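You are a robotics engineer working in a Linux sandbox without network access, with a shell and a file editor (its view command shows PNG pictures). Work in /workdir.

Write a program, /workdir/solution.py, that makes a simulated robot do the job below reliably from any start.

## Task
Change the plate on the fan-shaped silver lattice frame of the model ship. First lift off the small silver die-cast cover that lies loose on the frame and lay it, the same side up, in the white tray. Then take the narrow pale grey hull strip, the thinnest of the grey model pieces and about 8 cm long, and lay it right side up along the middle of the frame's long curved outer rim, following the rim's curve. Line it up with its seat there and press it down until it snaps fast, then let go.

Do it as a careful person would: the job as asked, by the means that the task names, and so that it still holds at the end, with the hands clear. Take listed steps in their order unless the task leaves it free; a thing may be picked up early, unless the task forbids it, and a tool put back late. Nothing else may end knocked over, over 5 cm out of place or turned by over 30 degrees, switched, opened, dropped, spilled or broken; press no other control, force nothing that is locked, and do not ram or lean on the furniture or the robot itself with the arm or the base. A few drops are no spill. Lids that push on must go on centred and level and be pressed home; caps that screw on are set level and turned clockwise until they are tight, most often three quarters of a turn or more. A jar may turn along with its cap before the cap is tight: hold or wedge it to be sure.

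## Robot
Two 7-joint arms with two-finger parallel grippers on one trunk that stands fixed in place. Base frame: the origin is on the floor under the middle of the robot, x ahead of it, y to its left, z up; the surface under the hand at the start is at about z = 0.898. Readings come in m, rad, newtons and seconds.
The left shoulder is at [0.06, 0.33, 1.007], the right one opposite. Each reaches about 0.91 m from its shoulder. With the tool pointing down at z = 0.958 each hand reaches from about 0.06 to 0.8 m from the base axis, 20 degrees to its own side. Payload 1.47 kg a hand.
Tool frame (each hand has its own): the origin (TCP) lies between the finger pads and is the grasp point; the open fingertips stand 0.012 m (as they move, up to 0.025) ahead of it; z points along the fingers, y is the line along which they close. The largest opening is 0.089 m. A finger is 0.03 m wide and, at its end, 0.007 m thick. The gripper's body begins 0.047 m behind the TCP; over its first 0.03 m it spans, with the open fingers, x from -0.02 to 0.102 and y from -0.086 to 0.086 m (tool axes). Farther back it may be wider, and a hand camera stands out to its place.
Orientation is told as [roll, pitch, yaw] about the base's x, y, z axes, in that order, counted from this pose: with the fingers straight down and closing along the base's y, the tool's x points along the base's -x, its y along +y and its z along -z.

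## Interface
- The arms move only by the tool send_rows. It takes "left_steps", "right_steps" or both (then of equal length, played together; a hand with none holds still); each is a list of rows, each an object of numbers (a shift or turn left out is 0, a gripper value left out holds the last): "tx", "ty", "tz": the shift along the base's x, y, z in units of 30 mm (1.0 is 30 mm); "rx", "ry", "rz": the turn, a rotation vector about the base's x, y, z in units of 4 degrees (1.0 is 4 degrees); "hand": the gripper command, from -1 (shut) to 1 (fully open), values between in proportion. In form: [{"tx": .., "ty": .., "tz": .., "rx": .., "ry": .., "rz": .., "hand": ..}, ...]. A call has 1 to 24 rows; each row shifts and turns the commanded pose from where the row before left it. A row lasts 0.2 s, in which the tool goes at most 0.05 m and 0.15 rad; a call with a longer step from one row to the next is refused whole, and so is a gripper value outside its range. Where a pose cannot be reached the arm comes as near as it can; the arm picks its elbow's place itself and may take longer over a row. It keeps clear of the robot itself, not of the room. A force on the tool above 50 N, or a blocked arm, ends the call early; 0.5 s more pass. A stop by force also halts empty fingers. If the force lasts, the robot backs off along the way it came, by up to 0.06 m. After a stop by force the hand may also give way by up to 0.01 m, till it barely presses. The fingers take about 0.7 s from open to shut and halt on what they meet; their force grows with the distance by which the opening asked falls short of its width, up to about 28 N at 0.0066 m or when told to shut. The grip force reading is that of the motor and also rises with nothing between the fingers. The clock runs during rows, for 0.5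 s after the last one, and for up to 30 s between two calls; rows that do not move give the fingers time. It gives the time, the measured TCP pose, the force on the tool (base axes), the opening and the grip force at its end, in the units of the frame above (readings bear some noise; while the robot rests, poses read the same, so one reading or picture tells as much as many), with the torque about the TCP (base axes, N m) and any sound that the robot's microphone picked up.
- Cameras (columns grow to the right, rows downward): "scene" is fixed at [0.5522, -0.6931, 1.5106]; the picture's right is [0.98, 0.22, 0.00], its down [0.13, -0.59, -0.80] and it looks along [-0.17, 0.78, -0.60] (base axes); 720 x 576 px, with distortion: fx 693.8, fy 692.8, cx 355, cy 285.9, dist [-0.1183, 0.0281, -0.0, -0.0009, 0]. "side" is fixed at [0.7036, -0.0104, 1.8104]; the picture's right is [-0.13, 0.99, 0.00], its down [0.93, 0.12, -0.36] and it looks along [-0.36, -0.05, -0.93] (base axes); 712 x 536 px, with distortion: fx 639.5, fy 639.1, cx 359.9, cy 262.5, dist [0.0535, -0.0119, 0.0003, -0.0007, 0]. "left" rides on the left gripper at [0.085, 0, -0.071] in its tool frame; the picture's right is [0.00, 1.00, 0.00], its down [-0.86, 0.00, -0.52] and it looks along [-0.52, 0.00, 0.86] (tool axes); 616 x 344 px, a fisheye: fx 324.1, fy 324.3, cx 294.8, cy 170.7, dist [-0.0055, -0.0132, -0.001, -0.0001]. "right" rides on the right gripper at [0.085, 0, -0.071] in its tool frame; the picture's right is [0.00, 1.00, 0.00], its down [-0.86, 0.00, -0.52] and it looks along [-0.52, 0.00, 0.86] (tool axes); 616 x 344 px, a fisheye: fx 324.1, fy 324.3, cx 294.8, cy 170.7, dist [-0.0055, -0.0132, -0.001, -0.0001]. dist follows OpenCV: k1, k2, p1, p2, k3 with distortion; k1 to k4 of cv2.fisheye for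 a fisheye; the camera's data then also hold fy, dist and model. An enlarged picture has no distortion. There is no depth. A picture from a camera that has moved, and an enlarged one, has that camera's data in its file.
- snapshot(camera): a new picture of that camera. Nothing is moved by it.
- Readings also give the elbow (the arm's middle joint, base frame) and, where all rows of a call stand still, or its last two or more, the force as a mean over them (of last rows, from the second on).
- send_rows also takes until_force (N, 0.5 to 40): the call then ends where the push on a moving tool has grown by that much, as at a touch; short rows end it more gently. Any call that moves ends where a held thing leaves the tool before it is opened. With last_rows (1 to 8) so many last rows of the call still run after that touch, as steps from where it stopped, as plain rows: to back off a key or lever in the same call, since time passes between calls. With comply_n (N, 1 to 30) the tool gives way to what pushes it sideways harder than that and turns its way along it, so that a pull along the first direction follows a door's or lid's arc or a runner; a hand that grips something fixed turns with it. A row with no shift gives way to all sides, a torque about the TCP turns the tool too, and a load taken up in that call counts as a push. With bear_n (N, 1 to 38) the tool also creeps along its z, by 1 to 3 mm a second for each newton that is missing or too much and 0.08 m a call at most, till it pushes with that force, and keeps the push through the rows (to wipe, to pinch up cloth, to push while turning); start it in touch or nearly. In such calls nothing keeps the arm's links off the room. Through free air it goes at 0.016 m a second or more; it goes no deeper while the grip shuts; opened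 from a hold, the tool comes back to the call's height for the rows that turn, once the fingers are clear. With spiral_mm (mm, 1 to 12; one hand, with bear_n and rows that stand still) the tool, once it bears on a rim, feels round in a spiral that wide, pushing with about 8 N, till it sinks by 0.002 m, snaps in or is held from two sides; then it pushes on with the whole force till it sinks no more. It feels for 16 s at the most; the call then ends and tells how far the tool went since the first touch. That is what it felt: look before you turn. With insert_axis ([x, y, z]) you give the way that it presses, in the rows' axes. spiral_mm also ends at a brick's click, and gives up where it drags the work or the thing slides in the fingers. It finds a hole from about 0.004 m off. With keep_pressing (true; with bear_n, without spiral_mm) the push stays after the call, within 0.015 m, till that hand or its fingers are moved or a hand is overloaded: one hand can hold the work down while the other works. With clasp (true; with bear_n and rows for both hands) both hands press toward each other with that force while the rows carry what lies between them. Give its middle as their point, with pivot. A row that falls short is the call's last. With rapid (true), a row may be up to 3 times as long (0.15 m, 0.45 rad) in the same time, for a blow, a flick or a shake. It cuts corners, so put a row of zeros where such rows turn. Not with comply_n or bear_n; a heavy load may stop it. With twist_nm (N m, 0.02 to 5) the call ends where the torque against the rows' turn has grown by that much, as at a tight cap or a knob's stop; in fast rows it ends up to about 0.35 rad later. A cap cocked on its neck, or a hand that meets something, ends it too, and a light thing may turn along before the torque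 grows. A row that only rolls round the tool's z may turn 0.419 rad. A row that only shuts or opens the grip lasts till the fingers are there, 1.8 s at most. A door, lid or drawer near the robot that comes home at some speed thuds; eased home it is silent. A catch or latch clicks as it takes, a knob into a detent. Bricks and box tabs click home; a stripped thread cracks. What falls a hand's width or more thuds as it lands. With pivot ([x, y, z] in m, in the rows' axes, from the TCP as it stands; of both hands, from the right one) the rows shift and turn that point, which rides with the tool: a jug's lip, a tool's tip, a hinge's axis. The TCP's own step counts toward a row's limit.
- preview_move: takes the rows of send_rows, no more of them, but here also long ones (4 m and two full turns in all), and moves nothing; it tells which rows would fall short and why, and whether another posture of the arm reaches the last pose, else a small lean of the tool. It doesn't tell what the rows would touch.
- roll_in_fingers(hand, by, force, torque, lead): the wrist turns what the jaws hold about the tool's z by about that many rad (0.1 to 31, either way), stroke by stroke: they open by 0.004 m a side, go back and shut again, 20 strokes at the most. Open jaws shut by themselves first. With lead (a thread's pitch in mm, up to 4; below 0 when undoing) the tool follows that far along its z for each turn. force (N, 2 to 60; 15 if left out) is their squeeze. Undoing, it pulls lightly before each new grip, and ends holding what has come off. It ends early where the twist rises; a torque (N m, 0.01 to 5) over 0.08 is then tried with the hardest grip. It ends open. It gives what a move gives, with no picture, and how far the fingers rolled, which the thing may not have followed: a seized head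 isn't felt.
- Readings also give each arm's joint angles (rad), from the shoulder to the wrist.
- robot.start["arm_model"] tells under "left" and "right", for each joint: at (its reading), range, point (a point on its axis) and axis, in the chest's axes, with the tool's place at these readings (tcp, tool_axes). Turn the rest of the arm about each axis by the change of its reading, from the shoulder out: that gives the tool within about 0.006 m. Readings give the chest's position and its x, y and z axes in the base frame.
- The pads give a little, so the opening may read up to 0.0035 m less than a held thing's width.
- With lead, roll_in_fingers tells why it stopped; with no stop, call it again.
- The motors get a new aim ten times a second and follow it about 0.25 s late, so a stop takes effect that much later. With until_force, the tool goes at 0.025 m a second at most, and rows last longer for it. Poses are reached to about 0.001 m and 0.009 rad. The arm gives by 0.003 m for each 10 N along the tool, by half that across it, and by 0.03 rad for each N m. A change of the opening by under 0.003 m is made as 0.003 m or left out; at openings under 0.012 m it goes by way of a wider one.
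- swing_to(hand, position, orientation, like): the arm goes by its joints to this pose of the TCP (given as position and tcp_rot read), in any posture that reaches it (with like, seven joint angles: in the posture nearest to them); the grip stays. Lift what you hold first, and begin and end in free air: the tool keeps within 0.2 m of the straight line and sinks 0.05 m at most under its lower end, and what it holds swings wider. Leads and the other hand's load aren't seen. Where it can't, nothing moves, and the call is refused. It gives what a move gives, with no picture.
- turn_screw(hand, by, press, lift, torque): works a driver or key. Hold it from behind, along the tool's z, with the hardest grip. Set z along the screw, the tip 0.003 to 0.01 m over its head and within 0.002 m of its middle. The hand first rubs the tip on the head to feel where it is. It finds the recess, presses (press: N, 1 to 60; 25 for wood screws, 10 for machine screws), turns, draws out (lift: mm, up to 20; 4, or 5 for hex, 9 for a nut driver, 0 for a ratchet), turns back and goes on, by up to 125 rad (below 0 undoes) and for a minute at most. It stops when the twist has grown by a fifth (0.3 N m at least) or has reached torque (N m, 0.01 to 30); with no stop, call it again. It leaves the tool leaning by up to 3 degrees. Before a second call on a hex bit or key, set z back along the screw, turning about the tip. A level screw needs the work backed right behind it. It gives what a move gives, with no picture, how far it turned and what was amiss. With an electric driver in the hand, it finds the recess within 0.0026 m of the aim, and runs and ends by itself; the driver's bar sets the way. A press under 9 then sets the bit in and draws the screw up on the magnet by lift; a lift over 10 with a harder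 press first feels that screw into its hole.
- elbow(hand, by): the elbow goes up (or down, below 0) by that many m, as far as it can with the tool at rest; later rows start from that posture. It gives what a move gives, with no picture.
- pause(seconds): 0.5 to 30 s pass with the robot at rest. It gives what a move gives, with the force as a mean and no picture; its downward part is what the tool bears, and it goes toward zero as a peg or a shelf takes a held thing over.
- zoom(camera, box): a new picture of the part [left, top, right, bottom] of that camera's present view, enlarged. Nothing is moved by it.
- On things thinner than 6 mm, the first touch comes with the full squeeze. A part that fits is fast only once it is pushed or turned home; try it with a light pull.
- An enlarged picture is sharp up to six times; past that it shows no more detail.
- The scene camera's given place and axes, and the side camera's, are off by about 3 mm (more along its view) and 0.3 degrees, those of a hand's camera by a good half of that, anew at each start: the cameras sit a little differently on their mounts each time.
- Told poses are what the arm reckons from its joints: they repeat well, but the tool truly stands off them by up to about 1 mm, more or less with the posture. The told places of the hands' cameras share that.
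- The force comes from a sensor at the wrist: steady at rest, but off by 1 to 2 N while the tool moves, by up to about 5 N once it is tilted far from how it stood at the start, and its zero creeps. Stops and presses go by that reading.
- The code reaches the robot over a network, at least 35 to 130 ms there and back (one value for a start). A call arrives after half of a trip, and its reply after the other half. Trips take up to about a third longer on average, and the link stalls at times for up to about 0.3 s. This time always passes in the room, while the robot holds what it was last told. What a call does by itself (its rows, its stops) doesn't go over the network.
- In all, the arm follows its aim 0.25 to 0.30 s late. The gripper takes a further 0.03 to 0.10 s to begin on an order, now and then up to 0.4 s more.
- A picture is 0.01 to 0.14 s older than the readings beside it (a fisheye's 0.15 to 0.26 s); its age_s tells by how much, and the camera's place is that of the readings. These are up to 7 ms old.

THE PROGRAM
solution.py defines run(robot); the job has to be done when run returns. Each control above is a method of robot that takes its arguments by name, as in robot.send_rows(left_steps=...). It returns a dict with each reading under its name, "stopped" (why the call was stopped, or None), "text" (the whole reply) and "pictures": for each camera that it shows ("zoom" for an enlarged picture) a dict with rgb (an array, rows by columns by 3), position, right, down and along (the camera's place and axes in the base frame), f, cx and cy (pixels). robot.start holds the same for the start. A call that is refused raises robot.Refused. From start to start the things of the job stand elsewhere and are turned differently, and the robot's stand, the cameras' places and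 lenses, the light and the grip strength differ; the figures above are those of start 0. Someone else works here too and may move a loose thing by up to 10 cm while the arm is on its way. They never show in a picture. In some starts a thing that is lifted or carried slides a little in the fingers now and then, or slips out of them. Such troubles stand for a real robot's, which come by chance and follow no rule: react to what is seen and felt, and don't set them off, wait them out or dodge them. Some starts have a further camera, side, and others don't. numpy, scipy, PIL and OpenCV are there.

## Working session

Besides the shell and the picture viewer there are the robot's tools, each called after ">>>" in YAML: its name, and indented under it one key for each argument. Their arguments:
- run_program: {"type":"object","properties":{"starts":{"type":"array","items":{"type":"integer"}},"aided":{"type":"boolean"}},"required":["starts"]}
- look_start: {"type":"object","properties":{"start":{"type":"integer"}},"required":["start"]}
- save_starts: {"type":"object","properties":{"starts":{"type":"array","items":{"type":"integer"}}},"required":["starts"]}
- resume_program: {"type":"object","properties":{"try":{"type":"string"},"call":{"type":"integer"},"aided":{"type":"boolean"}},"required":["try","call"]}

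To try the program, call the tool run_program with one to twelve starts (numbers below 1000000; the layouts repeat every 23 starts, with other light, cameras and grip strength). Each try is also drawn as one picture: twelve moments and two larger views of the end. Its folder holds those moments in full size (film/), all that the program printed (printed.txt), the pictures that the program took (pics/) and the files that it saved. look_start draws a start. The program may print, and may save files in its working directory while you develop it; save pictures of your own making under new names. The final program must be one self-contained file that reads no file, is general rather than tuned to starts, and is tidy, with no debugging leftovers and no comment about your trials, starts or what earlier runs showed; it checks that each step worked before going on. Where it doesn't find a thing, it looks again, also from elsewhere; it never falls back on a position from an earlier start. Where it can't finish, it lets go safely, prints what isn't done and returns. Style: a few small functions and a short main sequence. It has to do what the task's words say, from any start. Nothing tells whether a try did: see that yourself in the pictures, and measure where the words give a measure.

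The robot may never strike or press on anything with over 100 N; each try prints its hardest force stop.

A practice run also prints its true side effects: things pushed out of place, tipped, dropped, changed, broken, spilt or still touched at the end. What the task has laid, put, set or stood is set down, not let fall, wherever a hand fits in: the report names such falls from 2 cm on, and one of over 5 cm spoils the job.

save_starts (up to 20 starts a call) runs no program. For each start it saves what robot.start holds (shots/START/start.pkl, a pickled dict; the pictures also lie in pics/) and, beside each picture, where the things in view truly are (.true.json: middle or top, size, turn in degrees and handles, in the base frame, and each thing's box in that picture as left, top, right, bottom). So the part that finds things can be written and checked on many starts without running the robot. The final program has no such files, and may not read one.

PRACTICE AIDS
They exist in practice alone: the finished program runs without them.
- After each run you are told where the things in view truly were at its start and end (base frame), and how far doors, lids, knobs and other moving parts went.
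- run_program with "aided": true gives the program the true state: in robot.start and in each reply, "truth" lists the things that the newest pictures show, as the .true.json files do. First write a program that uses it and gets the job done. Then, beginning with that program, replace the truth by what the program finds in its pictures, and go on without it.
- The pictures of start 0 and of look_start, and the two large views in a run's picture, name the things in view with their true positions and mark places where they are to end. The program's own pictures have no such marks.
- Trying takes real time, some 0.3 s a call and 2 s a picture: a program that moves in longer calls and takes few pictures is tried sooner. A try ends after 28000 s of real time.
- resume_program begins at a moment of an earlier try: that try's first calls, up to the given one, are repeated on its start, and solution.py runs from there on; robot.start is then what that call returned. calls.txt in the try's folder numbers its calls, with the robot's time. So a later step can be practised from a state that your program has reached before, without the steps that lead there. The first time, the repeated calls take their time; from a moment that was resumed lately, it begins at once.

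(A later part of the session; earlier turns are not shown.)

```bash
cd /workdir && cat src/b_arm.py && cat dev/x_lattice.py && cat dev/ed.py && cat build.sh
```

```text
# ---------------------------------------------------------------- the robot

class Unfinished(Exception):
    """The job can't be carried on."""


class Missed(Exception):
    """The hand didn't get to the thing, doesn't have it, or no longer has it."""


class Arm:
    """One arm. Its pose is the TCP's, counted from the fingers pointing down and closing along y."""

    def __init__(self, robot, side, pictures):
        self.robot, self.side, self.pictures, self.reply = robot, side, pictures, robot.start
        self.sign = 1 if side == "left" else -1
        self.mid_yaw = 2.4 * self.sign
        self.shoulder = np.add(robot.start["chest position"], robot.start["arm_model"][side]["point"][0])
        self.heard, self.holding, self.taken_at = "", False, None

    @property
    def pose(self):
        pose = pose_at(self.reply[f"{self.side}_position"])
        pose[:3, :3] = Rotation.from_euler("xyz", self.reply[f"{self.side}_tcp_rot"]).as_matrix()
        return pose

    @property
    def z(self):
        return self.pose[2, 3]

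    @property
    def tips(self):
        return (self.pose @ shifted(z=-FINGER_LENGTH))[:3, 3]

    @property
    def opening(self):
        return self.reply[f"{self.side}_opening"]

    @property
    def load(self):
        return -self.reply[f"{self.side}_contact_force"][2]

    @property
    def snapped(self):
        """Whether a snap was heard, and no pop of the part coming off again after it."""
        return self.heard.rfind("snap") > self.heard.rfind("pop")

    def stretch(self, pose):
        return np.linalg.norm(pose[:2, 3] - self.shoulder[:2])

    def grip_pose(self, pose, turn=0.0):
        """The upright pose that grips a thing across its width and leaves the wrist room for a later turn."""
        def effort(yaw):
            yaw = wrap(yaw, self.mid_yaw)
            strain = max(abs(yaw - self.mid_yaw), abs(wrap(yaw + turn - self.mid_yaw)))
            return abs(yaw - wrap(yaw_of(self.pose), self.mid_yaw)) + 10 * (strain > 2.8)
        return pose_at(pose[:3, 3], min(yaw_of(pose) + np.pi / 2, yaw_of(pose) - np.pi / 2, key=effort))

    def leaning(self, pose, spare=0.0):
        """Tips an upright pose about the fingertips, as far as the arm needs to get there with reach to spare."""
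        outward = np.append(pose[:2, 3] - self.shoulder[:2], 0) / self.stretch(pose)
        lean = np.clip((self.stretch(pose) + spare - UPRIGHT_REACH) / 0.24, 0, 0.45)
        tips = pose @ shifted(z=-FINGER_LENGTH) @ turned(lean * np.cross(outward, (0, 0, 1)) @ pose[:3, :3])
        return shifted(z=40 * MM * lean) @ tips @ shifted(z=FINGER_LENGTH)

    def send(self, rows, **options):
        self.pictures.clear()
        rows = [{key: float(value) for key, value in row.items()} for row in rows]
        self.reply = self.robot.send_rows(**{f"{self.side}_steps": rows}, **options)
        self.heard += str(self.reply.get("heard", ""))
        stopped = self.reply["stopped"]
        if self.holding and (self.reply[f"{self.side}_grip_force"] < 4 or "left the tool" in str(stopped)):
            raise Missed
        return stopped

    def open(self, width):
        self.holding = False
        self.send([{"hand": min(2 * width / FULL_OPENING - 1, 1)}])

    def grip(self, width, squeeze):
        """Shuts on a thing of this width and tells whether it has it. If so, moves raise Missed once it is lost."""
        self.open(width - squeeze)
        self.holding, self.taken_at = -3.3 * MM < self.opening - width < 2 * MM, self.pose
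        return self.holding

    def follow(self, poses, **options):
        """Goes through these poses, with one row for each, unless it is stopped."""
        rows = []
        for a, b in zip([self.pose, *poses], poses):
            turn = Rotation.from_matrix(b[:3, :3] @ a[:3, :3].T).as_rotvec(degrees=True)
            rows.append(dict(zip(("tx", "ty", "tz", "rx", "ry", "rz"), [*(b - a)[:3, 3] / 0.03, *turn / 4])))
        for first in range(0, len(rows), 24):
            if self.send(rows[first:first + 24], **options):
                return

    def move(self, target, step=40 * MM):
        """Goes straight to a pose, turning the wrist within its range. Tells whether it got there."""
        ends = self.pose, target
        yaws = [wrap(yaw_of(end), self.mid_yaw) for end in ends]
        leans = [Rotation.from_matrix((end @ turned((0, 0, -yaw)))[:3, :3]).as_rotvec()
                 for end, yaw in zip(ends, yaws)]
        places = [end[:3, 3] for end in ends]
        angle = abs(yaws[1] - yaws[0]) + np.linalg.norm(leans[1] - leans[0])
        count = 2 + int(max(np.linalg.norm(places[1] - places[0]) / step, angle / 0.14))
        path = zip(*(np.linspace(*pair, count)[1:] for pair in (places, leans, yaws)))
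        self.follow([shifted(*place) @ turned(lean) @ turned((0, 0, yaw)) for place, lean, yaw in path])
        return np.all(np.abs(self.pose - target) < (0.04, 0.04, 0.04, 5 * MM))

    def rise(self, z, step=40 * MM):
        """Goes straight up to this height; after a press, the first move only takes the load off."""
        for _ in range(3):
            if self.z < z - 1.5 * MM:
                self.move(at_height(self.pose, z), step)

    def hover(self, pose, height):
        """Goes to where the hand's camera looks at an upright pose's place, the TCP this far over the table.

        If its posture keeps it from getting there, it sets out afresh from its parking place.
        """
        self.rise(TABLE_Z + 0.07)
        low = self.leaning(at_height(pose, TABLE_Z + FINGER_LENGTH), spare=0.4 * (height - 0.05))
        view = low @ shifted(z=height - FINGER_LENGTH)
        if not self.move(view):
            self.park()
            self.move(view)

    def touch_down(self, above, step=10 * MM, tips_z=TABLE_Z - 10 * MM):
        """Goes to a pose and sinks till it meets something, twice over to be sure, or till the tips are at tips_z."""
        if not self.move(above, step):
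            raise Missed
        last = np.inf
        while last - self.z > 0.7 * MM and self.z > tips_z + FINGER_LENGTH + 0.7 * MM:
            last, drop = self.z, min(self.z - FINGER_LENGTH - tips_z, 24 * MM)
            count = int(np.ceil(0.99 * drop / MM))
            self.send([{"tz": -drop / count / 0.03}] * count, until_force=2.5)

    def let_go(self):
        """Opens the fingers a little and draws them straight up."""
        self.open(self.opening + 9 * MM)
        self.rise(self.z + 15 * MM, 5 * MM)
        self.rise(TABLE_Z + 0.085)

    def set_down(self, hand):
        """Carries what it holds to over this pose of the hand, and sets it down there."""
        self.rise(self.taken_at[2, 3] + 19 * MM, 4 * MM)
        self.touch_down(at_height(hand, self.z), 20 * MM)
        self.let_go()

    def drag(self, spot, way):
        """Draws a flat thing 18 mm along the table, with the shut fingertips on this spot of its back."""
        self.open(0)
        self.touch_down(at_height(self.grip_pose(spot), TABLE_Z + FINGER_LENGTH + 20 * MM))
        tx, ty = way[:2] / np.linalg.norm(way[:2]) * 2 * MM / 0.03
        self.send([{}] * 6 + [{"tx": tx, "ty": ty}] * 9, bear_n=6)
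        self.rise(TABLE_Z + 0.1)

    def park(self):
        """Goes out of the way and back to its first posture, after setting down anything that it still holds."""
        if self.holding:
            self.holding = False
            self.touch_down(self.pose)
            self.let_go()
        home = pose_at((0.33, 0.45 * self.sign, TABLE_Z + 0.27))
        if distance(self.pose, home) > 0.01:
            self.rise(TABLE_Z + 0.085)
            self.move(home)
            with suppress(self.robot.Refused):
                self.reply = self.robot.swing_to(hand=self.side, position=home[:3, 3].tolist(), orientation=[0, 0, 0],
                                                 like=self.robot.start[f"{self.side}_joint angles"])


class Bench:
    """The two arms and the cameras, and the ways of finding things with them."""

    def __init__(self, robot):
        self.robot, self.pictures = robot, dict(robot.start["pictures"])
        self.cameras = list(self.pictures)
        self.arms = [Arm(robot, side, self.pictures) for side in ("left", "right")]

    def look(self, camera):
        """The camera's present picture; it is taken anew after any move."""
        if camera not in self.pictures:
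            self.pictures[camera] = self.robot.snapshot(camera=camera)["pictures"][camera]
        return self.pictures[camera]

    def zoom(self, camera, pose):
        """An enlarged picture of the 12 cm round a place."""
        view = self.look(camera)
        half = min(0.062 * view["f"] / np.linalg.norm(pose[:3, 3] - view["position"]), 130) * np.array([1, 0.5])
        centre = np.clip(project(view, pose[:3, 3]), half, view["rgb"].shape[1::-1] - half)
        box = [int(edge) for edge in (*centre - half, *centre + half)]
        return self.robot.zoom(camera=camera, box=box)["pictures"]["zoom"]

    def nearer_arm(self, *poses):
        """The arm that best reaches all of these poses; the other one is moved out of its way."""
        near, far = sorted(self.arms, key=lambda arm: max(map(arm.stretch, poses)))
        far.park()
        return near

    def confirm(self, camera, shape, pose):
        """A known pose as this camera now shows it, and whether it does show the shape there."""
        seen, share = fit(self.look(camera), shape, pose, 20 * MM, lift=4 * MM, tilt=0.005)
        return (seen, True) if share > 0.4 else (pose, False)

    def search(self, shape):
        """The shape's pose from the camera that shows it best, or None."""
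        pose, score = best(found for camera in self.cameras for found in candidates(self.look(camera), shape))
        return level(pose) if score > 0.65 else None

    def locate(self, shape, search=None):
        """Searches for the shape, if need be again with the arms out of the way and from other places."""
        search, places = search or (lambda: self.search(shape)), [None, *LOOKOUTS]
        while (pose := search()) is None:
            if not places:
                raise Unfinished(f"the {shape.name} is nowhere to be seen")
            for arm in self.arms:
                arm.park()
            if place := places.pop(0):
                view = pose_at((*place, TABLE_Z + 0.22))
                self.nearer_arm(view).move(view)
        return pose

# ======================================================== experiment: pick off the lattice
import zlib
def truth(bench, arm):
    bench.look(arm.side)
    return _SEEN['narrow hull strip']
def attempt(bench, arm, strip, frame, home, n):
    note=''
    try:
        strip, shape, beside = inspect_strip(bench, arm, strip, frame)
        under=supports(strip,beside); free=free_spots(strip,beside)
        note='under %s %s %d'%('%d..%d' % (min(under) * 1000, max(under) * 1000) if under else '-','free' if free else 'c',min(free,key=abs,default=raised_spot(strip,beside))*1000)
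        if not free and (n%2==0 or not under):
            make_room(arm,strip,beside); return note+' ROOM'
        arm.taken_at=None
        try: pick_strip(arm,strip,beside)
        finally:
            if arm.taken_at is not None: note+=' z%.1f op%.1f'%((arm.taken_at[2,3]-TABLE_Z-FINGER_LENGTH)*1000,arm.opening*1000)
        note+=' up'
        arm.set_down(arm.grip_pose(home))
    except Missed: return note+' MISSED'
    return note+' HOME'
def _run(robot):
    bench=Bench(robot); rng=np.random.default_rng(zlib.crc32(robot.start['pictures']['scene']['rgb'].tobytes())+SEED)
    move_cover(bench)
    frame = bench.locate(FRAME); home=bench.locate(STRIP, lambda: search_strip(bench, frame, frame))
    arm=bench.nearer_arm(frame,home); arm.hover(arm.grip_pose(home),0.12); out=open('res.txt','w'); t0=arm.reply['clock']
    def state():
        c,yaw,tilt=truth(bench,arm); fc,fy,_=_SEEN['metal ship frame']
        f=pose_at((*fc[:2],TABLE_Z+FRAME.height),np.radians(fy+90))@shifted(x=0.0905)
        r=(np.array(c)-f[:3,3])@f[:3,:3]
        return pose_at(c,np.radians(yaw+90)),f,'(%d,%d,%d|%d,%d)'%(r[0]*1000,r[1]*1000,c[2]*1000-898,yaw,tilt),tilt
    def say(s): print('##',s); out.write(s+'\n'); out.flush()
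    for k in range(DROPS):
        for n in range(6):
            strip,frame,T,tilt=state()
            if distance(strip,home)<0.06 and strip[2,3]<0.901: break
            N=_N[0]
            try: note=attempt(bench,arm,strip,frame,home,n)
            except Missed: note='MISSED'
            say('  %d try%d %s %s%s'%(N,n,T,note,' frame moved %d'%(distance(state()[1],frame)*1000) if note.endswith('ROOM') else ''))
            if not note.endswith('HOME'): arm.let_go(); arm.open(FULL_OPENING); arm.hover(level(arm.pose),0.12)
        else:
            say('GIVEN UP'); return
        try:
            strip,shape,beside=inspect_strip(bench,arm,strip,frame); pick_strip(arm,strip,beside); arm.rise(CARRY_Z,4*MM)
            kind=rng.choice(['sight','seat','way','out'],p=[0.1,0.35,0.55,0.0])
            sight=frame@shifted(x=-33*MM)
            place={'out':frame@shifted(rng.uniform(0.005,0.016),rng.normal()*0.005),'sight':sight@shifted(*rng.normal(size=2)*5*MM),'seat':frame@shifted(rng.uniform(-0.022,-0.003),rng.normal()*0.005),
                   'way':shifted(*(home-sight)[:3,3]/distance(home,sight)*rng.uniform(0,0.13)+np.append(rng.normal(size=2)*8*MM,0))@sight}[kind]
            hand=at_height(arm.grip_pose(place@turned((0,0,rng.normal()*(0.3 if kind=='way' else 0.08)))),CARRY_Z)
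            arm.move(hand,20*MM)
            arm.move(shifted(z=4*MM)@hand@shifted(z=-FINGER_LENGTH)@turned((rng.choice([-0.5,0,0.5]),0,0))@shifted(z=FINGER_LENGTH))
            arm.open(30*MM)
        except Missed: kind='slip'
        arm.let_go(); arm.open(FULL_OPENING); arm.hover(level(arm.pose),0.12)
        say('drop %d %s'%(k,kind))
SEED,DROPS=2,8
import re
def sub(s,old,new):
    assert s.count(old)==1,(s.count(old),old); return s.replace(old,new)
def fn(s,name,new):
    m=re.search(r'^def %s\(.*?(?=^def |^# ---|^class |\Z)'%name,s,re.S|re.M); return s[:m.start()]+(new.strip('\n')+'\n\n\n' if new else '')+s[m.end():]
a=open('/workdir/src/a_vision.py').read(); b=open('/workdir/src/b_arm.py').read(); c=open('/workdir/src/c_task.py').read()
def save():
    for n,s in (('a_vision',a),('b_arm',b),('c_task',c)): open('/workdir/src/%s.py'%n,'w').write(s.rstrip('\n')+'\n')
#!/bin/sh
cd /workdir
cat src/a_vision.py src/b_arm.py src/c_task.py > src/main.py
if [ "$1" = final ]; then cp src/main.py solution.py; else cat src/main.py dev/tail.py $1 > solution.py; fi
python3 -m py_compile solution.py && wc -l solution.py
```

```bash
cd /workdir && cat src/a_vision.py && cat dev/slope.py && cat dev/tail.py
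```

```text
"""Moves the die-cast cover from the ship frame into the tray, then snaps the hull strip onto the rim.

Lengths are in metres and angles in radians, except for the outlines, which are in millimetres.
A pose is a 4 x 4 matrix in the base frame; the origin of each thing lies on its top face.
"""
from contextlib import suppress

import cv2
import numpy as np
from scipy.ndimage import gaussian_filter1d, map_coordinates, maximum_filter
from scipy.spatial.transform import Rotation

MM = 0.001
TABLE_Z = 0.898
WORK_CENTRE, WORK_RADIUS = (0.5, 0.0), 0.45
LOOKOUTS = (0.4, 0.05), (0.55, -0.1), (0.4, 0.25), (0.3, -0.15)      # where a hand goes to search from
FULL_OPENING = 0.0887
FINGER_LENGTH = 0.025        # from the TCP to the tips of nearly shut fingers
CARRY_Z = TABLE_Z + 0.044    # the TCP's height at which the held strip clears the frame and its screws
OVER_TRAY_Z = TABLE_Z + 0.061    # and that at which the held cover clears the tray's walls
COVER_WIDTH, STRIP_WIDTH = 25.3 * MM, 9.7 * MM      # as the fingers read them
UPRIGHT_REACH = 0.675        # from the shoulder, with the fingers straight down


# ---------------------------------------------------------------- poses

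def shifted(x=0.0, y=0.0, z=0.0):
    pose = np.eye(4)
    pose[:3, 3] = x, y, z
    return pose


def turned(rotation_vector):
    pose = np.eye(4)
    pose[:3, :3] = Rotation.from_rotvec(rotation_vector).as_matrix()
    return pose


def pose_at(position, yaw=0.0):
    return shifted(*position) @ turned((0, 0, yaw))


def at_height(pose, z):
    return shifted(z=z - pose[2, 3]) @ pose


def yaw_of(pose):
    return np.arctan2(pose[1, 0], pose[0, 0])


def wrap(angle, around=0.0):
    return (angle - around + np.pi) % (2 * np.pi) - np.pi + around


def distance(a, b):
    """The horizontal distance between two poses."""
    return np.linalg.norm(a[:2, 3] - b[:2, 3])


def level(pose):
    return pose_at(pose[:3, 3], yaw_of(pose))


QUARTER_TURN, HALF_TURN = turned((0, 0, np.pi / 2)), turned((0, 0, np.pi))


# ---------------------------------------------------------------- shapes

class Shape:
    """A thing's top face: counter-clockwise polygons, and points with outward normals along their edges.

    All in millimetres: its height over the table, the cell size at which it is searched for,
    the spacing of the points, and the width of its edges.
    """

    def __init__(self, name, polygons, height, cell, spacing, edge):
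        self.name, self.height, self.cell, self.edge = name, height * MM, cell * MM, edge * MM
        polygons = [np.array(p, np.float32) for p in polygons]
        edges = []
        for polygon in polygons:
            for a, b in zip(polygon, np.roll(polygon, -1, axis=0)):
                count = max(1, round(np.linalg.norm(b - a) / spacing))
                normal = np.array([b[1] - a[1], a[0] - b[0]]) / np.linalg.norm(b - a)
                for share in (np.arange(count) + 0.5) / count:
                    point = a + share * (b - a)
                    outside = tuple(map(float, point + 3 * normal))
                    if all(cv2.pointPolygonTest(p, outside, True) < -2.5 for p in polygons if p is not polygon):
                        edges.append([*point * MM, 0, *normal, 0])
        self.points, self.normals = np.hsplit(np.array(edges), 2)
        self.polygons = [p * MM for p in polygons]


RADII = 114.4, 169.1, 224.0, 278.8       # of the frame's arcs


def bar(a, b, width):
    side = np.array([b[1] - a[1], a[0] - b[0]]) / np.linalg.norm(b - a) * width / 2
    return [a + side, b + side, b - side, a - side]


def lattice():
    """The frame's spokes and arcs; the origin is the middle of the outer rim, x points outward."""
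    def node(radius, degrees):
        return radius * np.array([np.cos(np.radians(degrees)), np.sin(np.radians(degrees))]) - (RADII[-1], 0)

    spokes = [bar(node(RADII[0], a), node(RADII[-1], a), 7.5) for a in range(-30, 31, 15)]
    return spokes + [bar(node(r, a), node(r, a + 10), width)
                     for r, width in zip(RADII, (6.4, 6.5, 6.8, 6.9)) for a in range(-30, 30, 10)]


FRAME = Shape("frame", lattice(), height=9, cell=3, spacing=3, edge=1)
BOSSES = np.array([(x, side * y, 0) for x, y in ((-2.5, 15), (-62, 58), (-96, 49.5)) for side in (1, -1)]) * MM
TRAY = Shape("tray", [[(60, -72), (60, 72), (52, 80), (-52, 80), (-60, 72), (-60, -72), (-52, -80), (52, -80)]],
             height=22, cell=4, spacing=4, edge=4)
COVER = Shape("cover", [[(-12.5, -40), (6.5, -38), (12.5, -20), (12.5, 20), (6.5, 38), (-12.5, 40)]],
              height=16, cell=1.5, spacing=1.5, edge=2.5)
STRIP = Shape("strip", [[(3.7, -40.25), (3.43, -30.6), (3.18, -22.6), (2.95, -12.7), (2.83, -2.7), (2.76, 7.2),
                         (2.64, 17.2), (2.49, 25.1), (2.29, 33.85), (-5.54, 31.65), (-5.87, 26.1), (-6.2, 21.1),
                         (-6.53, 15.2), (-6.72, 9.2), (-6.8, 3.2), (-6.8, -2.7), (-6.69, -8.7), (-6.39, -14.7),
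                         (-5.93, -19.7), (-5.26, -24.6), (-4.51, -29.6), (-3.73, -34.6)]],
              height=3.3, cell=1.5, spacing=0.7, edge=1)
UPTURNED = Shape("strip", [STRIP.polygons[0][::-1] * (1, -1) / MM], height=2.5, cell=1.5, spacing=0.7, edge=1)
MIDDLE = shifted(x=-2 * MM)              # from the strip's origin to halfway between its long edges
HOLES = Shape("seat", [[(1.7 * np.cos(a), y - 1.7 * np.sin(a)) for a in np.radians(range(0, 360, 15))]
                       for y in (-15, 15)], height=11, cell=0.3, spacing=1, edge=0.4)
SEAT = shifted(-2.5 * MM, 1.9 * MM, 1.5 * MM)       # from the frame to the middle between the holes for the pegs


# ---------------------------------------------------------------- seeing

def project(picture, points):
    """The pixels (column, row) at which points of the base frame appear."""
    rays = (points - picture["position"]) @ np.array([picture[k] for k in ("right", "down", "along")]).T
    a, b = np.moveaxis(rays[..., :2] / np.maximum(rays[..., 2:], 1e-6), -1, 0)
    k, r2 = picture.get("dist"), a * a + b * b
    if picture.get("model") == "fisheye":
        angle = np.arctan(np.sqrt(r2))
        scale = angle * np.polyval([*k[::-1], 1], angle ** 2) / np.sqrt(r2 + 1e-18)
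        a, b = a * scale, b * scale
    elif k is not None:
        scale = np.polyval([k[4], k[1], k[0], 1], np.minimum(r2, 2))
        a, b = (a * scale + 2 * k[2] * a * b + k[3] * (r2 + 2 * a * a),
                b * scale + 2 * k[3] * a * b + k[2] * (r2 + 2 * b * b))
    return np.stack([picture["cx"] + picture["f"] * a, picture["cy"] + picture.get("fy", picture["f"]) * b], -1)


def brightness(picture, points):
    """The grey values at which points of the base frame appear; NaN outside the picture."""
    if "grey" not in picture:
        picture["grey"] = picture["rgb"].mean(axis=2)
    pixels = project(picture, points)
    return map_coordinates(picture["grey"], [pixels[..., 1], pixels[..., 0]], order=1, cval=np.nan)


def strip_views(picture):
    """Two ways of seeing the strip, each with the score that it must reach.

    On the bare table it is simply bright; among the frame's bars only its greenish tint tells it apart.
    """
    rgb = cv2.GaussianBlur(np.float32(picture["rgb"]), (0, 0), 1)
    tint, grey = rgb @ np.float32((-0.58, 1, -0.42)), rgb.mean(axis=2)
    tint = (tint - grey * np.median(tint / (grey + 5))) * (rgb.max(axis=2) < 250)
    return (picture, 0.75), ({**picture, "grey": np.clip(20 + 10 * tint, 0, 150)}, 0.55)


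def edge_offsets(picture, points, normals, reach, blur):
    """How far along each normal the picture turns from bright to dark, and where it does so clearly."""
    steps = np.linspace(-reach, reach, 41)
    step, row = steps[1] - steps[0], np.arange(len(points))
    profiles = brightness(picture, points[:, None] + steps[:, None] * normals[:, None])
    seen, profiles = np.isfinite(profiles).all(axis=1), np.nan_to_num(profiles)
    slopes = -gaussian_filter1d(profiles, max(1.2, blur / step), axis=1, order=1, mode="nearest")
    peak = slopes[:, 1:-1].argmax(axis=1) + 1
    before, at, after = (slopes[row, peak + i] for i in (-1, 0, 1))
    offsets = steps[peak] + step * np.clip(0.5 * (before - after) / (before - 2 * at + after - 1e-9), -1, 1)
    inner, outer = (profiles[row, np.clip(peak + i, 0, 40)] for i in (-8, 8))
    return offsets, seen & (inner - outer > 4 + 0.1 * inner), seen


def fit(picture, shape, guess, reach, lift=0.01 * MM, tilt=1e-4):
    """Fits the shape's outline to the picture's edges within reach of a guessed pose.

    lift and tilt tell how unsure the guess's height and slope are. Returns the pose and the share
    of the outline in view that lies on edges.
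    """
    pose, moved = guess.copy(), np.zeros(6)
    prior = np.diag(1 / np.array([0.05, 0.05, lift, tilt, tilt, 1.0]) ** 2)
    pixel = np.linalg.norm(guess[:3, 3] - picture["position"]) / picture["f"]
    finest = max(shape.edge, 2.5 * pixel)
    for span in np.geomspace(max(reach, finest), finest, 7):
        arms, normals, up = shape.points @ pose[:3, :3].T, shape.normals @ pose[:3, :3].T, pose[:3, 2]
        offsets, clear, seen = edge_offsets(picture, arms + pose[:3, 3], normals, span, 0.7 * pixel)
        rays = arms + pose[:3, 3] - picture["position"]
        gains = normals - np.outer((normals * rays).sum(axis=1) / (rays @ up), up)
        jacobian, change = np.hstack([gains, np.cross(arms, gains)]), np.zeros(6)
        for tolerance in np.geomspace(span, span / 7, 8):
            weights = clear / (1 + ((offsets - jacobian @ change) / tolerance) ** 2) / (0.5 * span) ** 2
            change = np.linalg.solve(jacobian.T * weights @ jacobian + prior,
                                     jacobian.T @ (weights * offsets) - prior @ moved)
        moved += change
        pose[:3, 3] += change[:3]
        pose[:3, :3] = Rotation.from_rotvec(change[3:]).as_matrix() @ pose[:3, :3]
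    on_edge = clear & (np.abs(offsets - jacobian @ change) < 0.3 * finest)
    return pose, on_edge.sum() / max(seen.sum(), 0.5 * len(seen))


def top_view(picture, z, centre, radius, cell):
    """A level grid of points round centre, and the grey values there; what is out of view counts as dark."""
    axis = np.arange(-radius, radius, cell)
    grid = np.stack(np.broadcast_arrays(centre[0] + axis, centre[1] + axis[:, None], z), axis=-1)
    view = brightness(picture, grid)
    return grid, np.float32(np.nan_to_num(view, nan=np.percentile(picture["grey"], 25)))


def best_matches(grid, shape, match):
    """Tries the shape's silhouette at all turns; match scores it at all places. Returns four poses with scores."""
    top, top_yaw = np.zeros((2, *grid.shape[:2]))
    for yaw in np.radians(np.arange(0, 360, 4)):
        corners = [p @ turned((0, 0, yaw))[:2, :2].T / shape.cell for p in shape.polygons]
        low = np.floor(np.vstack(corners).min(axis=0)).astype(int) - 4
        size = np.ceil(np.vstack(corners).max(axis=0)).astype(int) + 5 - low
        silhouette = np.zeros(4 * size[::-1], np.uint8)
        for polygon in corners:
            cv2.fillPoly(silhouette, [np.round(4 * (polygon - low) + 1.5).astype(np.int32)], 255)
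        scores = match(np.float32(cv2.resize(silhouette, tuple(size), interpolation=cv2.INTER_AREA)))
        scores = cv2.warpAffine(scores, np.c_[np.eye(2), -low], top.shape)
        top_yaw[scores > top], top = yaw, np.maximum(top, scores)
    peaks = np.argwhere((top == maximum_filter(top, 11)) & (top > 0.3))
    peaks = sorted(map(tuple, peaks), key=lambda peak: -top[peak])[:4]
    return [(pose_at(grid[peak], top_yaw[peak]), top[peak]) for peak in peaks]


def candidates(picture, shape, centre=WORK_CENTRE, radius=WORK_RADIUS, tilt=0.005):
    """Yields likely poses of a bright shape that lies on the table, each with a score from 0 to 1."""
    grid, view = top_view(picture, TABLE_Z + shape.height, centre, radius, shape.cell)
    view += 3 * (np.indices(view.shape).sum(axis=0) % 2)        # keeps blank areas from matching
    for guess, likeness in best_matches(grid, shape, lambda s: cv2.matchTemplate(view, s, cv2.TM_CCOEFF_NORMED)):
        pose, share = best(fit(picture, shape, start, 3 * shape.cell, lift=3 * MM, tilt=tilt)
                           for start in (guess, guess @ HALF_TURN))
        yield pose, share * likeness ** 0.5


def best(scored):
    """The pose with the highest score, and that score."""
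    return max(scored, key=lambda pair: pair[1], default=(None, 0.0))


def morph(image, operation, size):
    return cv2.morphologyEx(image, operation, cv2.getStructuringElement(cv2.MORPH_ELLIPSE, (size, size)))


def lone_lines(picture):
    """Yields the poses of thin bright things of the strip's length that have only bare table round them."""
    grid, view = top_view(picture, TABLE_Z + STRIP.height, WORK_CENTRE, WORK_RADIUS, MM)
    view = np.log(cv2.GaussianBlur(view, (0, 0), 1) + 10)
    edges, ridges = morph(view, cv2.MORPH_GRADIENT, 5) > 0.25, morph(view, cv2.MORPH_TOPHAT, 17) > 0.4
    count, patches = cv2.connectedComponents(morph(np.uint8(edges), cv2.MORPH_DILATE, 15))
    for patch in (patches == number for number in range(1, count)):
        (x, y), size, degrees = cv2.minAreaRect(np.float32(grid[patch & edges][:, :2]))
        if 66 * MM < max(size) < 95 * MM and min(size) < 25 * MM and (patch & ridges).sum() > 200:
            yield pose_at((x, y, TABLE_Z + STRIP.height), np.radians(degrees + 90 * np.argmin(size)))


def inside_tray(tray, points):
    """How far points lie inside the tray's outline."""
    return (TRAY.polygons[0].max(axis=0) - np.abs((points - tray[:3, 3]) @ tray[:3, :2])).min(axis=-1)


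def find_cover(picture, tray, place):
    """The cover's pose near a place, or None.

    Outside the tray it is a bright patch wider than the frame's bars; inside, only its dark outline shows.
    """
    grid, view = top_view(picture, TABLE_Z + COVER.height, place[:2, 3], 0.17, COVER.cell)
    view, depth = np.log(view + 10), inside_tray(tray, grid)
    dark = np.percentile(view, 25)
    patches = morph(np.where(depth < -2 * MM, view, dark), cv2.MORPH_OPEN, 7)
    edges = (morph(patches, cv2.MORPH_GRADIENT, 3) / 0.3 * (depth < -4 * MM)
             + morph(cv2.GaussianBlur(view, (0, 0), 0.6), cv2.MORPH_BLACKHAT, 5) / 0.05 * (depth > 11 * MM))
    edges = morph(np.minimum(edges, 1) ** 2, cv2.MORPH_DILATE, 3)
    not_cover = np.maximum(edges, (patches < dark + 0.25) & (depth < -4 * MM))

    def match(silhouette):
        body = np.float32(silhouette > 127)
        rim, core = body - morph(body, cv2.MORPH_ERODE, 3), morph(body, cv2.MORPH_ERODE, 9)
        return (cv2.matchTemplate(edges, rim / rim.sum(), cv2.TM_CCORR)
                - cv2.matchTemplate(not_cover, core / core.sum(), cv2.TM_CCORR))

    pose, score = best((pose, score - 20 * distance(pose, place) ** 2)
                       for pose, score in best_matches(grid, COVER, match))
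    return pose if score > 0.5 else None
import re,glob,sys
rows=[]
for p in sorted(glob.glob('/workdir/runs/08[678]_*/log.txt')):
    fits=[]
    for l in open(p):
        m=re.match(r'\s+findZ(g?) (strip|UPT) \((\S+) (\S+) (\S+) \| (\S+) (\S+) (\S+)\) (\S+)',l)
        if m: fits.append((m[1],m[2],float(m[5]),float(m[6]),float(m[7]),float(m[9])))
        m=re.match(r'##\s+(\d+) try(\d) \((\S+?),(\S+?),(\d+)\|(\S+?),(\d+)\) (under (\S+)|free)(.*)',l)
        if l.startswith('##'):
            if m and fits and int(m[5])>4:
                f=max(fits[-2:],key=lambda f:f[5])
                rows.append((f[3],f[2]-898,f[0],f[1],int(m[5]),int(m[7]),m[9],m[10][:42],p[14:26],m[1]))
            fits=[]
rows.sort()
for r in rows: print('%5.1f z%4.1f %1s %-5s true z%d t%-3d under %-8s %s'%r[:8])


# ======================================================== dev logging
import sys as _sys
def _fmt(p):
    return 'None' if p is None else '(%.1f %.1f %.1f | %.2f %.2f %.2f)' % (*(p[:3,3]*1000), *Rotation.from_matrix(p[:3,:3]).as_euler('xyz',degrees=True))
_N=[0]; _SEEN={}
class _Spy:
    def __init__(s, r): s.r=r; s.start=r.start; s.Refused=r.Refused; s.tr(r.start)
    def tr(s, r):
        for t in r.get('truth', []):
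            if t['name'] in ('narrow hull strip','die-cast hull cover','metal ship frame','parts tray'):
                v=(t.get('centre',t.get('top')),t.get('yaw'),t.get('tilt'))
                if t['name']=='parts tray': v=(v[0][:2],v[1])
                if _SEEN.get(t['name'])!=v: _SEEN[t['name']]=v; print('      TRUE',t['name'],v)
    def __getattr__(s, name):
        def call(**kw):
            r=getattr(s.r,name)(**kw); _N[0]+=1
            who=[f.f_code.co_name for f in (_sys._getframe(i) for i in range(1,4))]
            if name=='send_rows':
                side='left' if 'left_steps' in kw else 'right'
                o={k:v for k,v in kw.items() if not k.endswith('_steps')}
                print('%3d %5.1f %s %s n=%d %s p=%s rot=%s F=%s op=%.1f g=%.0f %s %s'%(_N[0],r['clock'],side[0].upper(),'<'.join(who[1:]),len(kw[side+'_steps']),o or '',
                    np.round(np.array(r[side+'_position'])*1000,1).tolist(),np.round(np.degrees(r[side+'_tcp_rot']),1).tolist(),r[side+'_contact_force'],r[side+'_opening']*1000,r[side+'_grip_force'],
                    ('STOP '+r['stopped'].split('): ')[-1][:(14 if 'changed by as much' in r['stopped'] else 120)]) if r['stopped'] else '',{k:v for k,v in r.items() if 'heard' in k or 'went' in k or 'short' in k} or ''))
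                i=r['text'].find('out of reach')
                if i>=0: print('      SHORT',r['text'][i:i+150].replace('\n',' '),r[side+'_joint angles'])
            else: print('%3d %s %s'%(_N[0],name,kw if name!='swing_to' else kw['hand']))
            s.tr(r)
            return r
        return call
_fit,_cand,_run=fit,candidates,run
def fit(picture, shape, guess, *a, **k):
    r=_fit(picture, shape, guess, *a, **k)
    if _sys._getframe(1).f_code.co_name not in ('<genexpr>','<listcomp>'): print('      fit',shape.name,_fmt(guess),'->',_fmt(r[0]),'%.2f'%r[1])
    return r
def candidates(picture, shape, *a, **k):
    r=list(_cand(picture, shape, *a, **k)); q=sorted(r,key=lambda p:-p[1])
    Z=bool(k)
    if q and (Z or q[0][1]>0.4): print('      find'+('Z' if Z else '')+('g' if picture.get('grey',np.zeros(1)).dtype==np.float32 else ''),'UPT' if shape is UPTURNED else shape.name,_fmt(q[0][0]),' '.join('%.2f'%s for p,s in q[:2]))
    return r
_find_cover,_bm=find_cover,best_matches
def best_matches(grid,shape,match):
    r=_bm(grid,shape,match); _SEEN['bm']=r; return r
def find_cover(*a):
    r=_find_cover(*a); print('      find_cover',_fmt(r),['%.2f@%.0f,%.0f'%(s,*(p[:2,3]*1000)) for p,s in _SEEN['bm'][:3]]); return r
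_lone=lone_lines
def lone_lines(picture):
    r=list(_lone(picture))
    if r: print('      lone',np.round(picture['position'],2).tolist(),[_fmt(q) for q in r])
    return r
def run(robot):
    import io, contextlib, traceback
    buf=io.StringIO()
    try:
        with contextlib.redirect_stdout(buf): _run(_Spy(robot))
    finally:
        open('log.txt','w').write(buf.getvalue())
        for l in buf.getvalue().splitlines():
            if l.startswith('Not done'): print(l)
        print('slips',buf.getvalue().count('left the tool'),'short',buf.getvalue().count('SHORT'))
```

```bash
cd /workdir && cp -r src src_v9b && ls runs | tail -40 && cat runs/086_start*/res.txt | head -170
```

```text
082_start7
082_start72
082_start73
082_start79
082_start80
082_start95
083_start95
084_start2
085_start1
085_start103
085_start104
085_start105
085_start106
085_start107
085_start22
085_start79
085_start80
085_start95
086_start0
086_start10
086_start2
086_start4
086_start5
086_start6
086_start8
086_start9
087_start0
087_start10
087_start2
087_start3
087_start4
087_start5
087_start7
087_start9
088_start10
088_start2
088_start3
088_start4
088_start7
088_start9
drop 0 way
  57 try0 (-43,16,7|-108,15) under -36..-17 c -27 z8.9 op8.5 g21 up op8.5 load0.3 LOST
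drop 1 sight
  95 try0 (-27,-11,8|-111,19) under -3..7 c 3 boss(13,21) z8.7 op9.2 g20 up op9.2 load0.3 LOST
drop 2 way
  134 try0 (-51,65,9|-80,18) under -12..-4 c -33 boss(-11,22) z8.2 op8.5 g20 up op8.5 load0.2 HOME
drop 3 sight
  172 try0 (-25,-7,8|-74,15) under -8..0 c -12 boss(20,-11) z10.1 op9.2 g18 up op9.2 load0.3 HOME
drop 4 seat
  210 try0 (8,6,1|-86,178) under - c -27 boss(10,20) z8.5 op6.5 g1 EMPTY
  227 try1 (7,6,1|-85,178) under -34..-16 c -39 z8.5 op5.6 g1 EMPTY
  243 try2 (7,6,1|-85,178) under -35..-32 c -15 boss(10,9) z10.3 op5.2 g0 EMPTY
  259 try3 (7,6,1|-85,178) drag
  275 try4 (5,4,5|-83,104) UNSEEN
  288 try5 (5,4,5|-83,104) UNSEEN
  301 try6 (5,4,5|-83,104) UNSEEN
GIVEN UP
drop 0 way
  59 try0 (-49,61,9|-84,12) under -3..5 c -21 boss(-12,20) z8.7 op10.7 g0 EMPTY
  75 try1 (-45,63,9|-88,12) under -5..4 c 18 boss(-16,-22) z9.1 op9.2 g19 up op9.2 load0.6 HOME
drop 1 way
  113 try0 (-41,24,10|-87,14) under -27..36 c -27 z9.1 op4.0 g5 EMPTY
  130 try1 (-39,24,6|-87,17) under -29..34 c -39 z9.2 op8.0 g20 up op8.0 load0.2 LOST
drop 2 way
  168 try0 (-65,115,9|-94,12) under -35..15 c 6 z9.2 op8.8 g18 up op8.8 load0.2 HOME
drop 3 seat
  207 try0 (4,-2,9|-36,24) under -3..16 c 36 boss(12,-20) z8.7 op8.8 g21 up op8.8 load0.3 HOME
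drop 4 way
  249 try0 (-40,28,10|-93,14) under -32..33 c -27 z9.1 op2.3 g5 EMPTY
  265 try1 (-34,29,10|-94,176) under -32..35 c 15 z9.0 op9.2 g19 up op9.2 load-0.1 HOME
drop 5 seat
  305 try0 (-6,-9,10|-116,1) under -6..25 c 42 boss(-7,-20) z8.9 op8.0 g22 up op8.0 load0.2 HOME
drop 6 way
  343 try0 (-38,24,6|-87,15) under -30..34 c -27 z9.3 op8.0 g21 up op8.0 load0.5 LOST
drop 7 way
  381 try0 (-110,50,10|-116,165) under 1..27 c 27 z9.2 op8.8 g20 up op8.8 load0.5 HOME
drop 8 sight
drop 0 sight
  69 try0 (-17,-5,10|-76,178) under -6..34 c 6 boss(-11,9) z10.9 op5.9 g1 EMPTY
  85 try1 (-17,-5,10|-70,178) under -7..35 c -18 boss(-21,6) z10.2 op6.6 g22 up op6.6 load0.3 HOME
drop 1 seat
  124 try0 (-30,-13,8|-110,166) under -16..-6 c -12 boss(-14,-22) z9.4 op9.0 g18 up op9.0 load0.4 HOME
drop 2 sight
  161 try0 (-25,-12,10|-49,177) under -36..35 c -24 z9.4 op7.0 g18 up op6.6 load0.6 HOME
drop 3 sight
  199 try0 (-37,-17,7|-51,170) under -34..-11 c -27 z9.4 op8.6 g22 up op8.6 load-0.1 HOME
drop 4 way
  237 try0 (-45,81,7|-87,15) under -26..-17 c -6 boss(-18,-20) z9.5 op8.6 g20 up op8.6 load0.5 LOST
drop 5 seat
  275 try0 (13,-6,1|-87,178) under - c 0 boss(17,9) z10.3 op5.5 g0 EMPTY
  291 try1 (13,-6,1|-87,178) drag
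  307 try2 (9,-7,1|-89,178) under - c -12 boss(13,-8) z11.1 op5.5 g0 EMPTY
  323 try3 (9,-7,1|-89,178) drag
  339 try4 (7,-7,1|-91,178) under - c 30 boss(10,-20) z11.0 op5.1 g0 EMPTY
  355 try5 (8,-8,1|-92,178) drag
  371 try6 (-20,-8,108|-90,143) UNSEEN
GIVEN UP
drop 0 way
  57 try0 (-32,4,9|-74,21) under -13..-3 c -18 boss(24,-10) z8.6 op9.4 g18 up op9.4 load0.1 LOST
drop 1 way
  96 try0 (-37,38,10|-105,5) under 21..33 c 27 z8.4 op9.0 g19 up op9.0 load-0.2 HOME
drop 2 way
  134 try0 (-53,72,8|-99,168) under 9..36 c 39 boss(7,-20) z8.5 op8.2 g22 up op8.2 load0.6 HOME
drop 3 sight
  172 try0 (-31,-1,9|-100,12) under -5..3 c 3 z8.4 op9.7 g18 up op9.7 load0.4 HOME
drop 4 way
  210 try0 (-45,105,10|-67,138) under -30..36 c -27 z8.6 op9.0 g20 up op8.6 load0.2 HOME
drop 5 sight
  248 try0 (-33,2,10|-85,164) free -18 z0.4 op9.4 g18 up op9.4 load1.2 HOME
drop 6 way
  285 try0 (-47,66,9|-114,14) under -34..0 c -36 boss(-10,20) z8.6 op8.2 g22 up op8.2 load0.1 HOME
drop 7 way
  323 try0 (-35,5,9|-77,20) under -15..-6 c -15 z8.6 op9.4 g20 up op9.4 load0.4 LOST
drop 8 sight
drop 0 way
  66 try0 (-25,5,9|-92,18) under -10..-3 c -15 boss(23,-4) z9.3 op9.2 g19 up op9.2 load0.2 LOST
drop 1 way
  105 try0 (-47,57,9|-87,12) under 0..8 c 21 boss(-14,-20) z9.1 op9.2 g20 up op9.2 load0.8 HOME
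drop 2 way
  143 try0 (-91,92,8|-84,166) under -19..-7 c -27 z9.2 op8.9 g20 up op8.9 load0.0 HOME
drop 3 sight
  181 try0 (-38,6,10|-80,165) under 5..14 c 15 z9.3 op9.2 g20 up op9.2 load0.7 HOME
drop 4 way
  218 try0 (-92,96,8|-96,162) under -19..-5 c -27 z9.1 op8.9 g19 up op8.9 load0.7 HOME
drop 5 way
  256 try0 (-49,77,8|-95,169) under 13..24 c 3 boss(12,20) z9.2 op7.9 g19 up op7.9 load-0.4 HOME
drop 6 way
  294 try0 (-59,70,9|-82,160) under 5..35 c 0 boss(5,21) z9.2 op8.3 g21 up op8.3 load0.2 LOST
drop 7 way
  332 try0 (-43,17,7|-137,20) under -35..-12 c -27 z9.0 op8.3 g21 up op8.3 load0.6 LOST
drop 8 way
drop 0 seat
  76 try0 (-25,-6,9|-75,16) under 0..9 c 6 boss(21,-20) z9.0 op9.2 g18 up op9.2 load0.9 HOME
drop 1 way
  114 try0 (-71,113,9|-86,12) under -35..10 c -27 z8.8 op0.0 g0 EMPTY
  130 try1 (-65,113,8|-80,20) under 3..14 c 6 z9.1 op9.2 g19 up op9.2 load0.5 HOME
drop 2 slip
  166 try0 (-54,79,7|-98,14) under -36..-15 c -3 boss(-4,-20) z9.0 op8.4 g20 up op8.4 load0.3 LOST
drop 3 way
  204 try0 (-45,22,6|-94,16) under -34..34 c -27 z8.8 op8.0 g21 up op8.0 load1.0 LOST
drop 4 slip
  243 try0 (-40,52,10|-110,177) under -19..36 c -18 boss(23,21) z9.4 op7.1 g21 up op7.1 load0.6 HOME
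drop 5 way
  281 try0 (-39,32,10|-96,176) under -36..31 c -27 z9.0 op8.4 g19 up op8.4 load0.6 LOST
drop 6 sight
  318 try0 (-42,-4,10|-83,178) under -6..2 c 3 z9.1 op9.2 g21 up op8.8 load0.6 LOST
  336 try1 (-113,150,1|-85,178) free 0 z0.1 op9.2 g18 up op9.2 load0.4 HOME
drop 7 way
  373 try0 (-60,73,9|-90,30) under -36..2 c -36 boss(-1,20) z9.0 op8.4 g20 up op8.4 load0.4 HOME
drop 8 sight
drop 0 seat
  85 try0 (-10,-1,11|-71,173) under -2..36 c 39 boss(-2,-21) z8.5 op7.5 g22 up op7.5 load0.2 HOME
drop 1 way
  123 try0 (-38,47,8|-67,169) free 24 z-0.3 op8.8 g19 up op8.8 load0.0 HOME
drop 2 way
  160 try0 (-59,78,8|-87,30) under -36..-6 c 0 boss(-3,-21) z8.7 op4.5 g18 LOST
  177 try1 (-58,80,8|-96,18) under -35..-5 c -27 boss(0,3) z8.5 op8.5 g19 up op8.5 load0.2 HOME
drop 3 way
  215 try0 (-51,100,10|-68,9) free -3 z0.5 op9.2 g19 up op9.5 load0.3 LOST
drop 4 slip
drop 5 slip
  269 try0 (-50,26,10|-106,176) under -35..36 c 24 z8.6 op6.7 g23 LOST
  286 try1 (-52,26,10|-102,176) under -36..36 c 27 z8.5 op8.0 g20 up op8.5 load0.0 HOME
drop 6 seat
  324 try0 (-6,1,11|-92,166) under -35..35 c -6 boss(-3,2) z8.7 op8.5 g18 up op8.5 load0.2 LOST
drop 7 way
  363 try0 (-51,82,7|-64,18) under -27..36 c -27 boss(-20,7) z9.7 op7.5 g23 up op7.5 load0.0 LOST
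drop 8 slip
drop 0 sight
  57 try0 (-48,-5,9|-38,9) under -5..17 c -3 z8.6 op9.2 g18 up op9.2 load0.4 HOME
drop 1 sight
  95 try0 (-39,-6,9|-104,19) under 2..11 c 9 z8.9 op9.2 g19 up op9.2 load0.4 HOME
drop 2 sight
  134 try0 (-30,-7,8|-86,17) free -18 z0.8 op9.2 g21 up op9.2 load0.3 HOME
drop 3 sight
  171 try0 (-31,-9,9|-66,168) under -13..-1 c -9 z8.7 op8.9 g20 up op8.9 load-0.1 HOME
drop 4 sight
  208 try0 (-38,-16,7|-44,11) under 11..30 c 27 z8.7 op8.9 g19 up op8.9 load-0.3 HOME
drop 5 seat
  250 try0 (-12,-6,9|-134,159) under -21..2 c -42 boss(10,21) z2.1 op6.3 g0 EMPTY
  267 try1 (-13,-7,9|-134,159) under -21..1 c -27 boss(10,6) z10.4 op8.9 g20 up op8.9 load-0.1 HOME
drop 6 way
  305 try0 (-55,43,11|-84,157) under -18..35 c 9 boss(6,-21) z8.7 op9.6 g18 up op9.6 load-0.3 HOME
drop 7 way
  347 try0 (-41,17,7|-105,15) under -36..-16 c -27 z8.8 op8.5 g22 up op8.5 load0.4 LOST
drop 8 way
```

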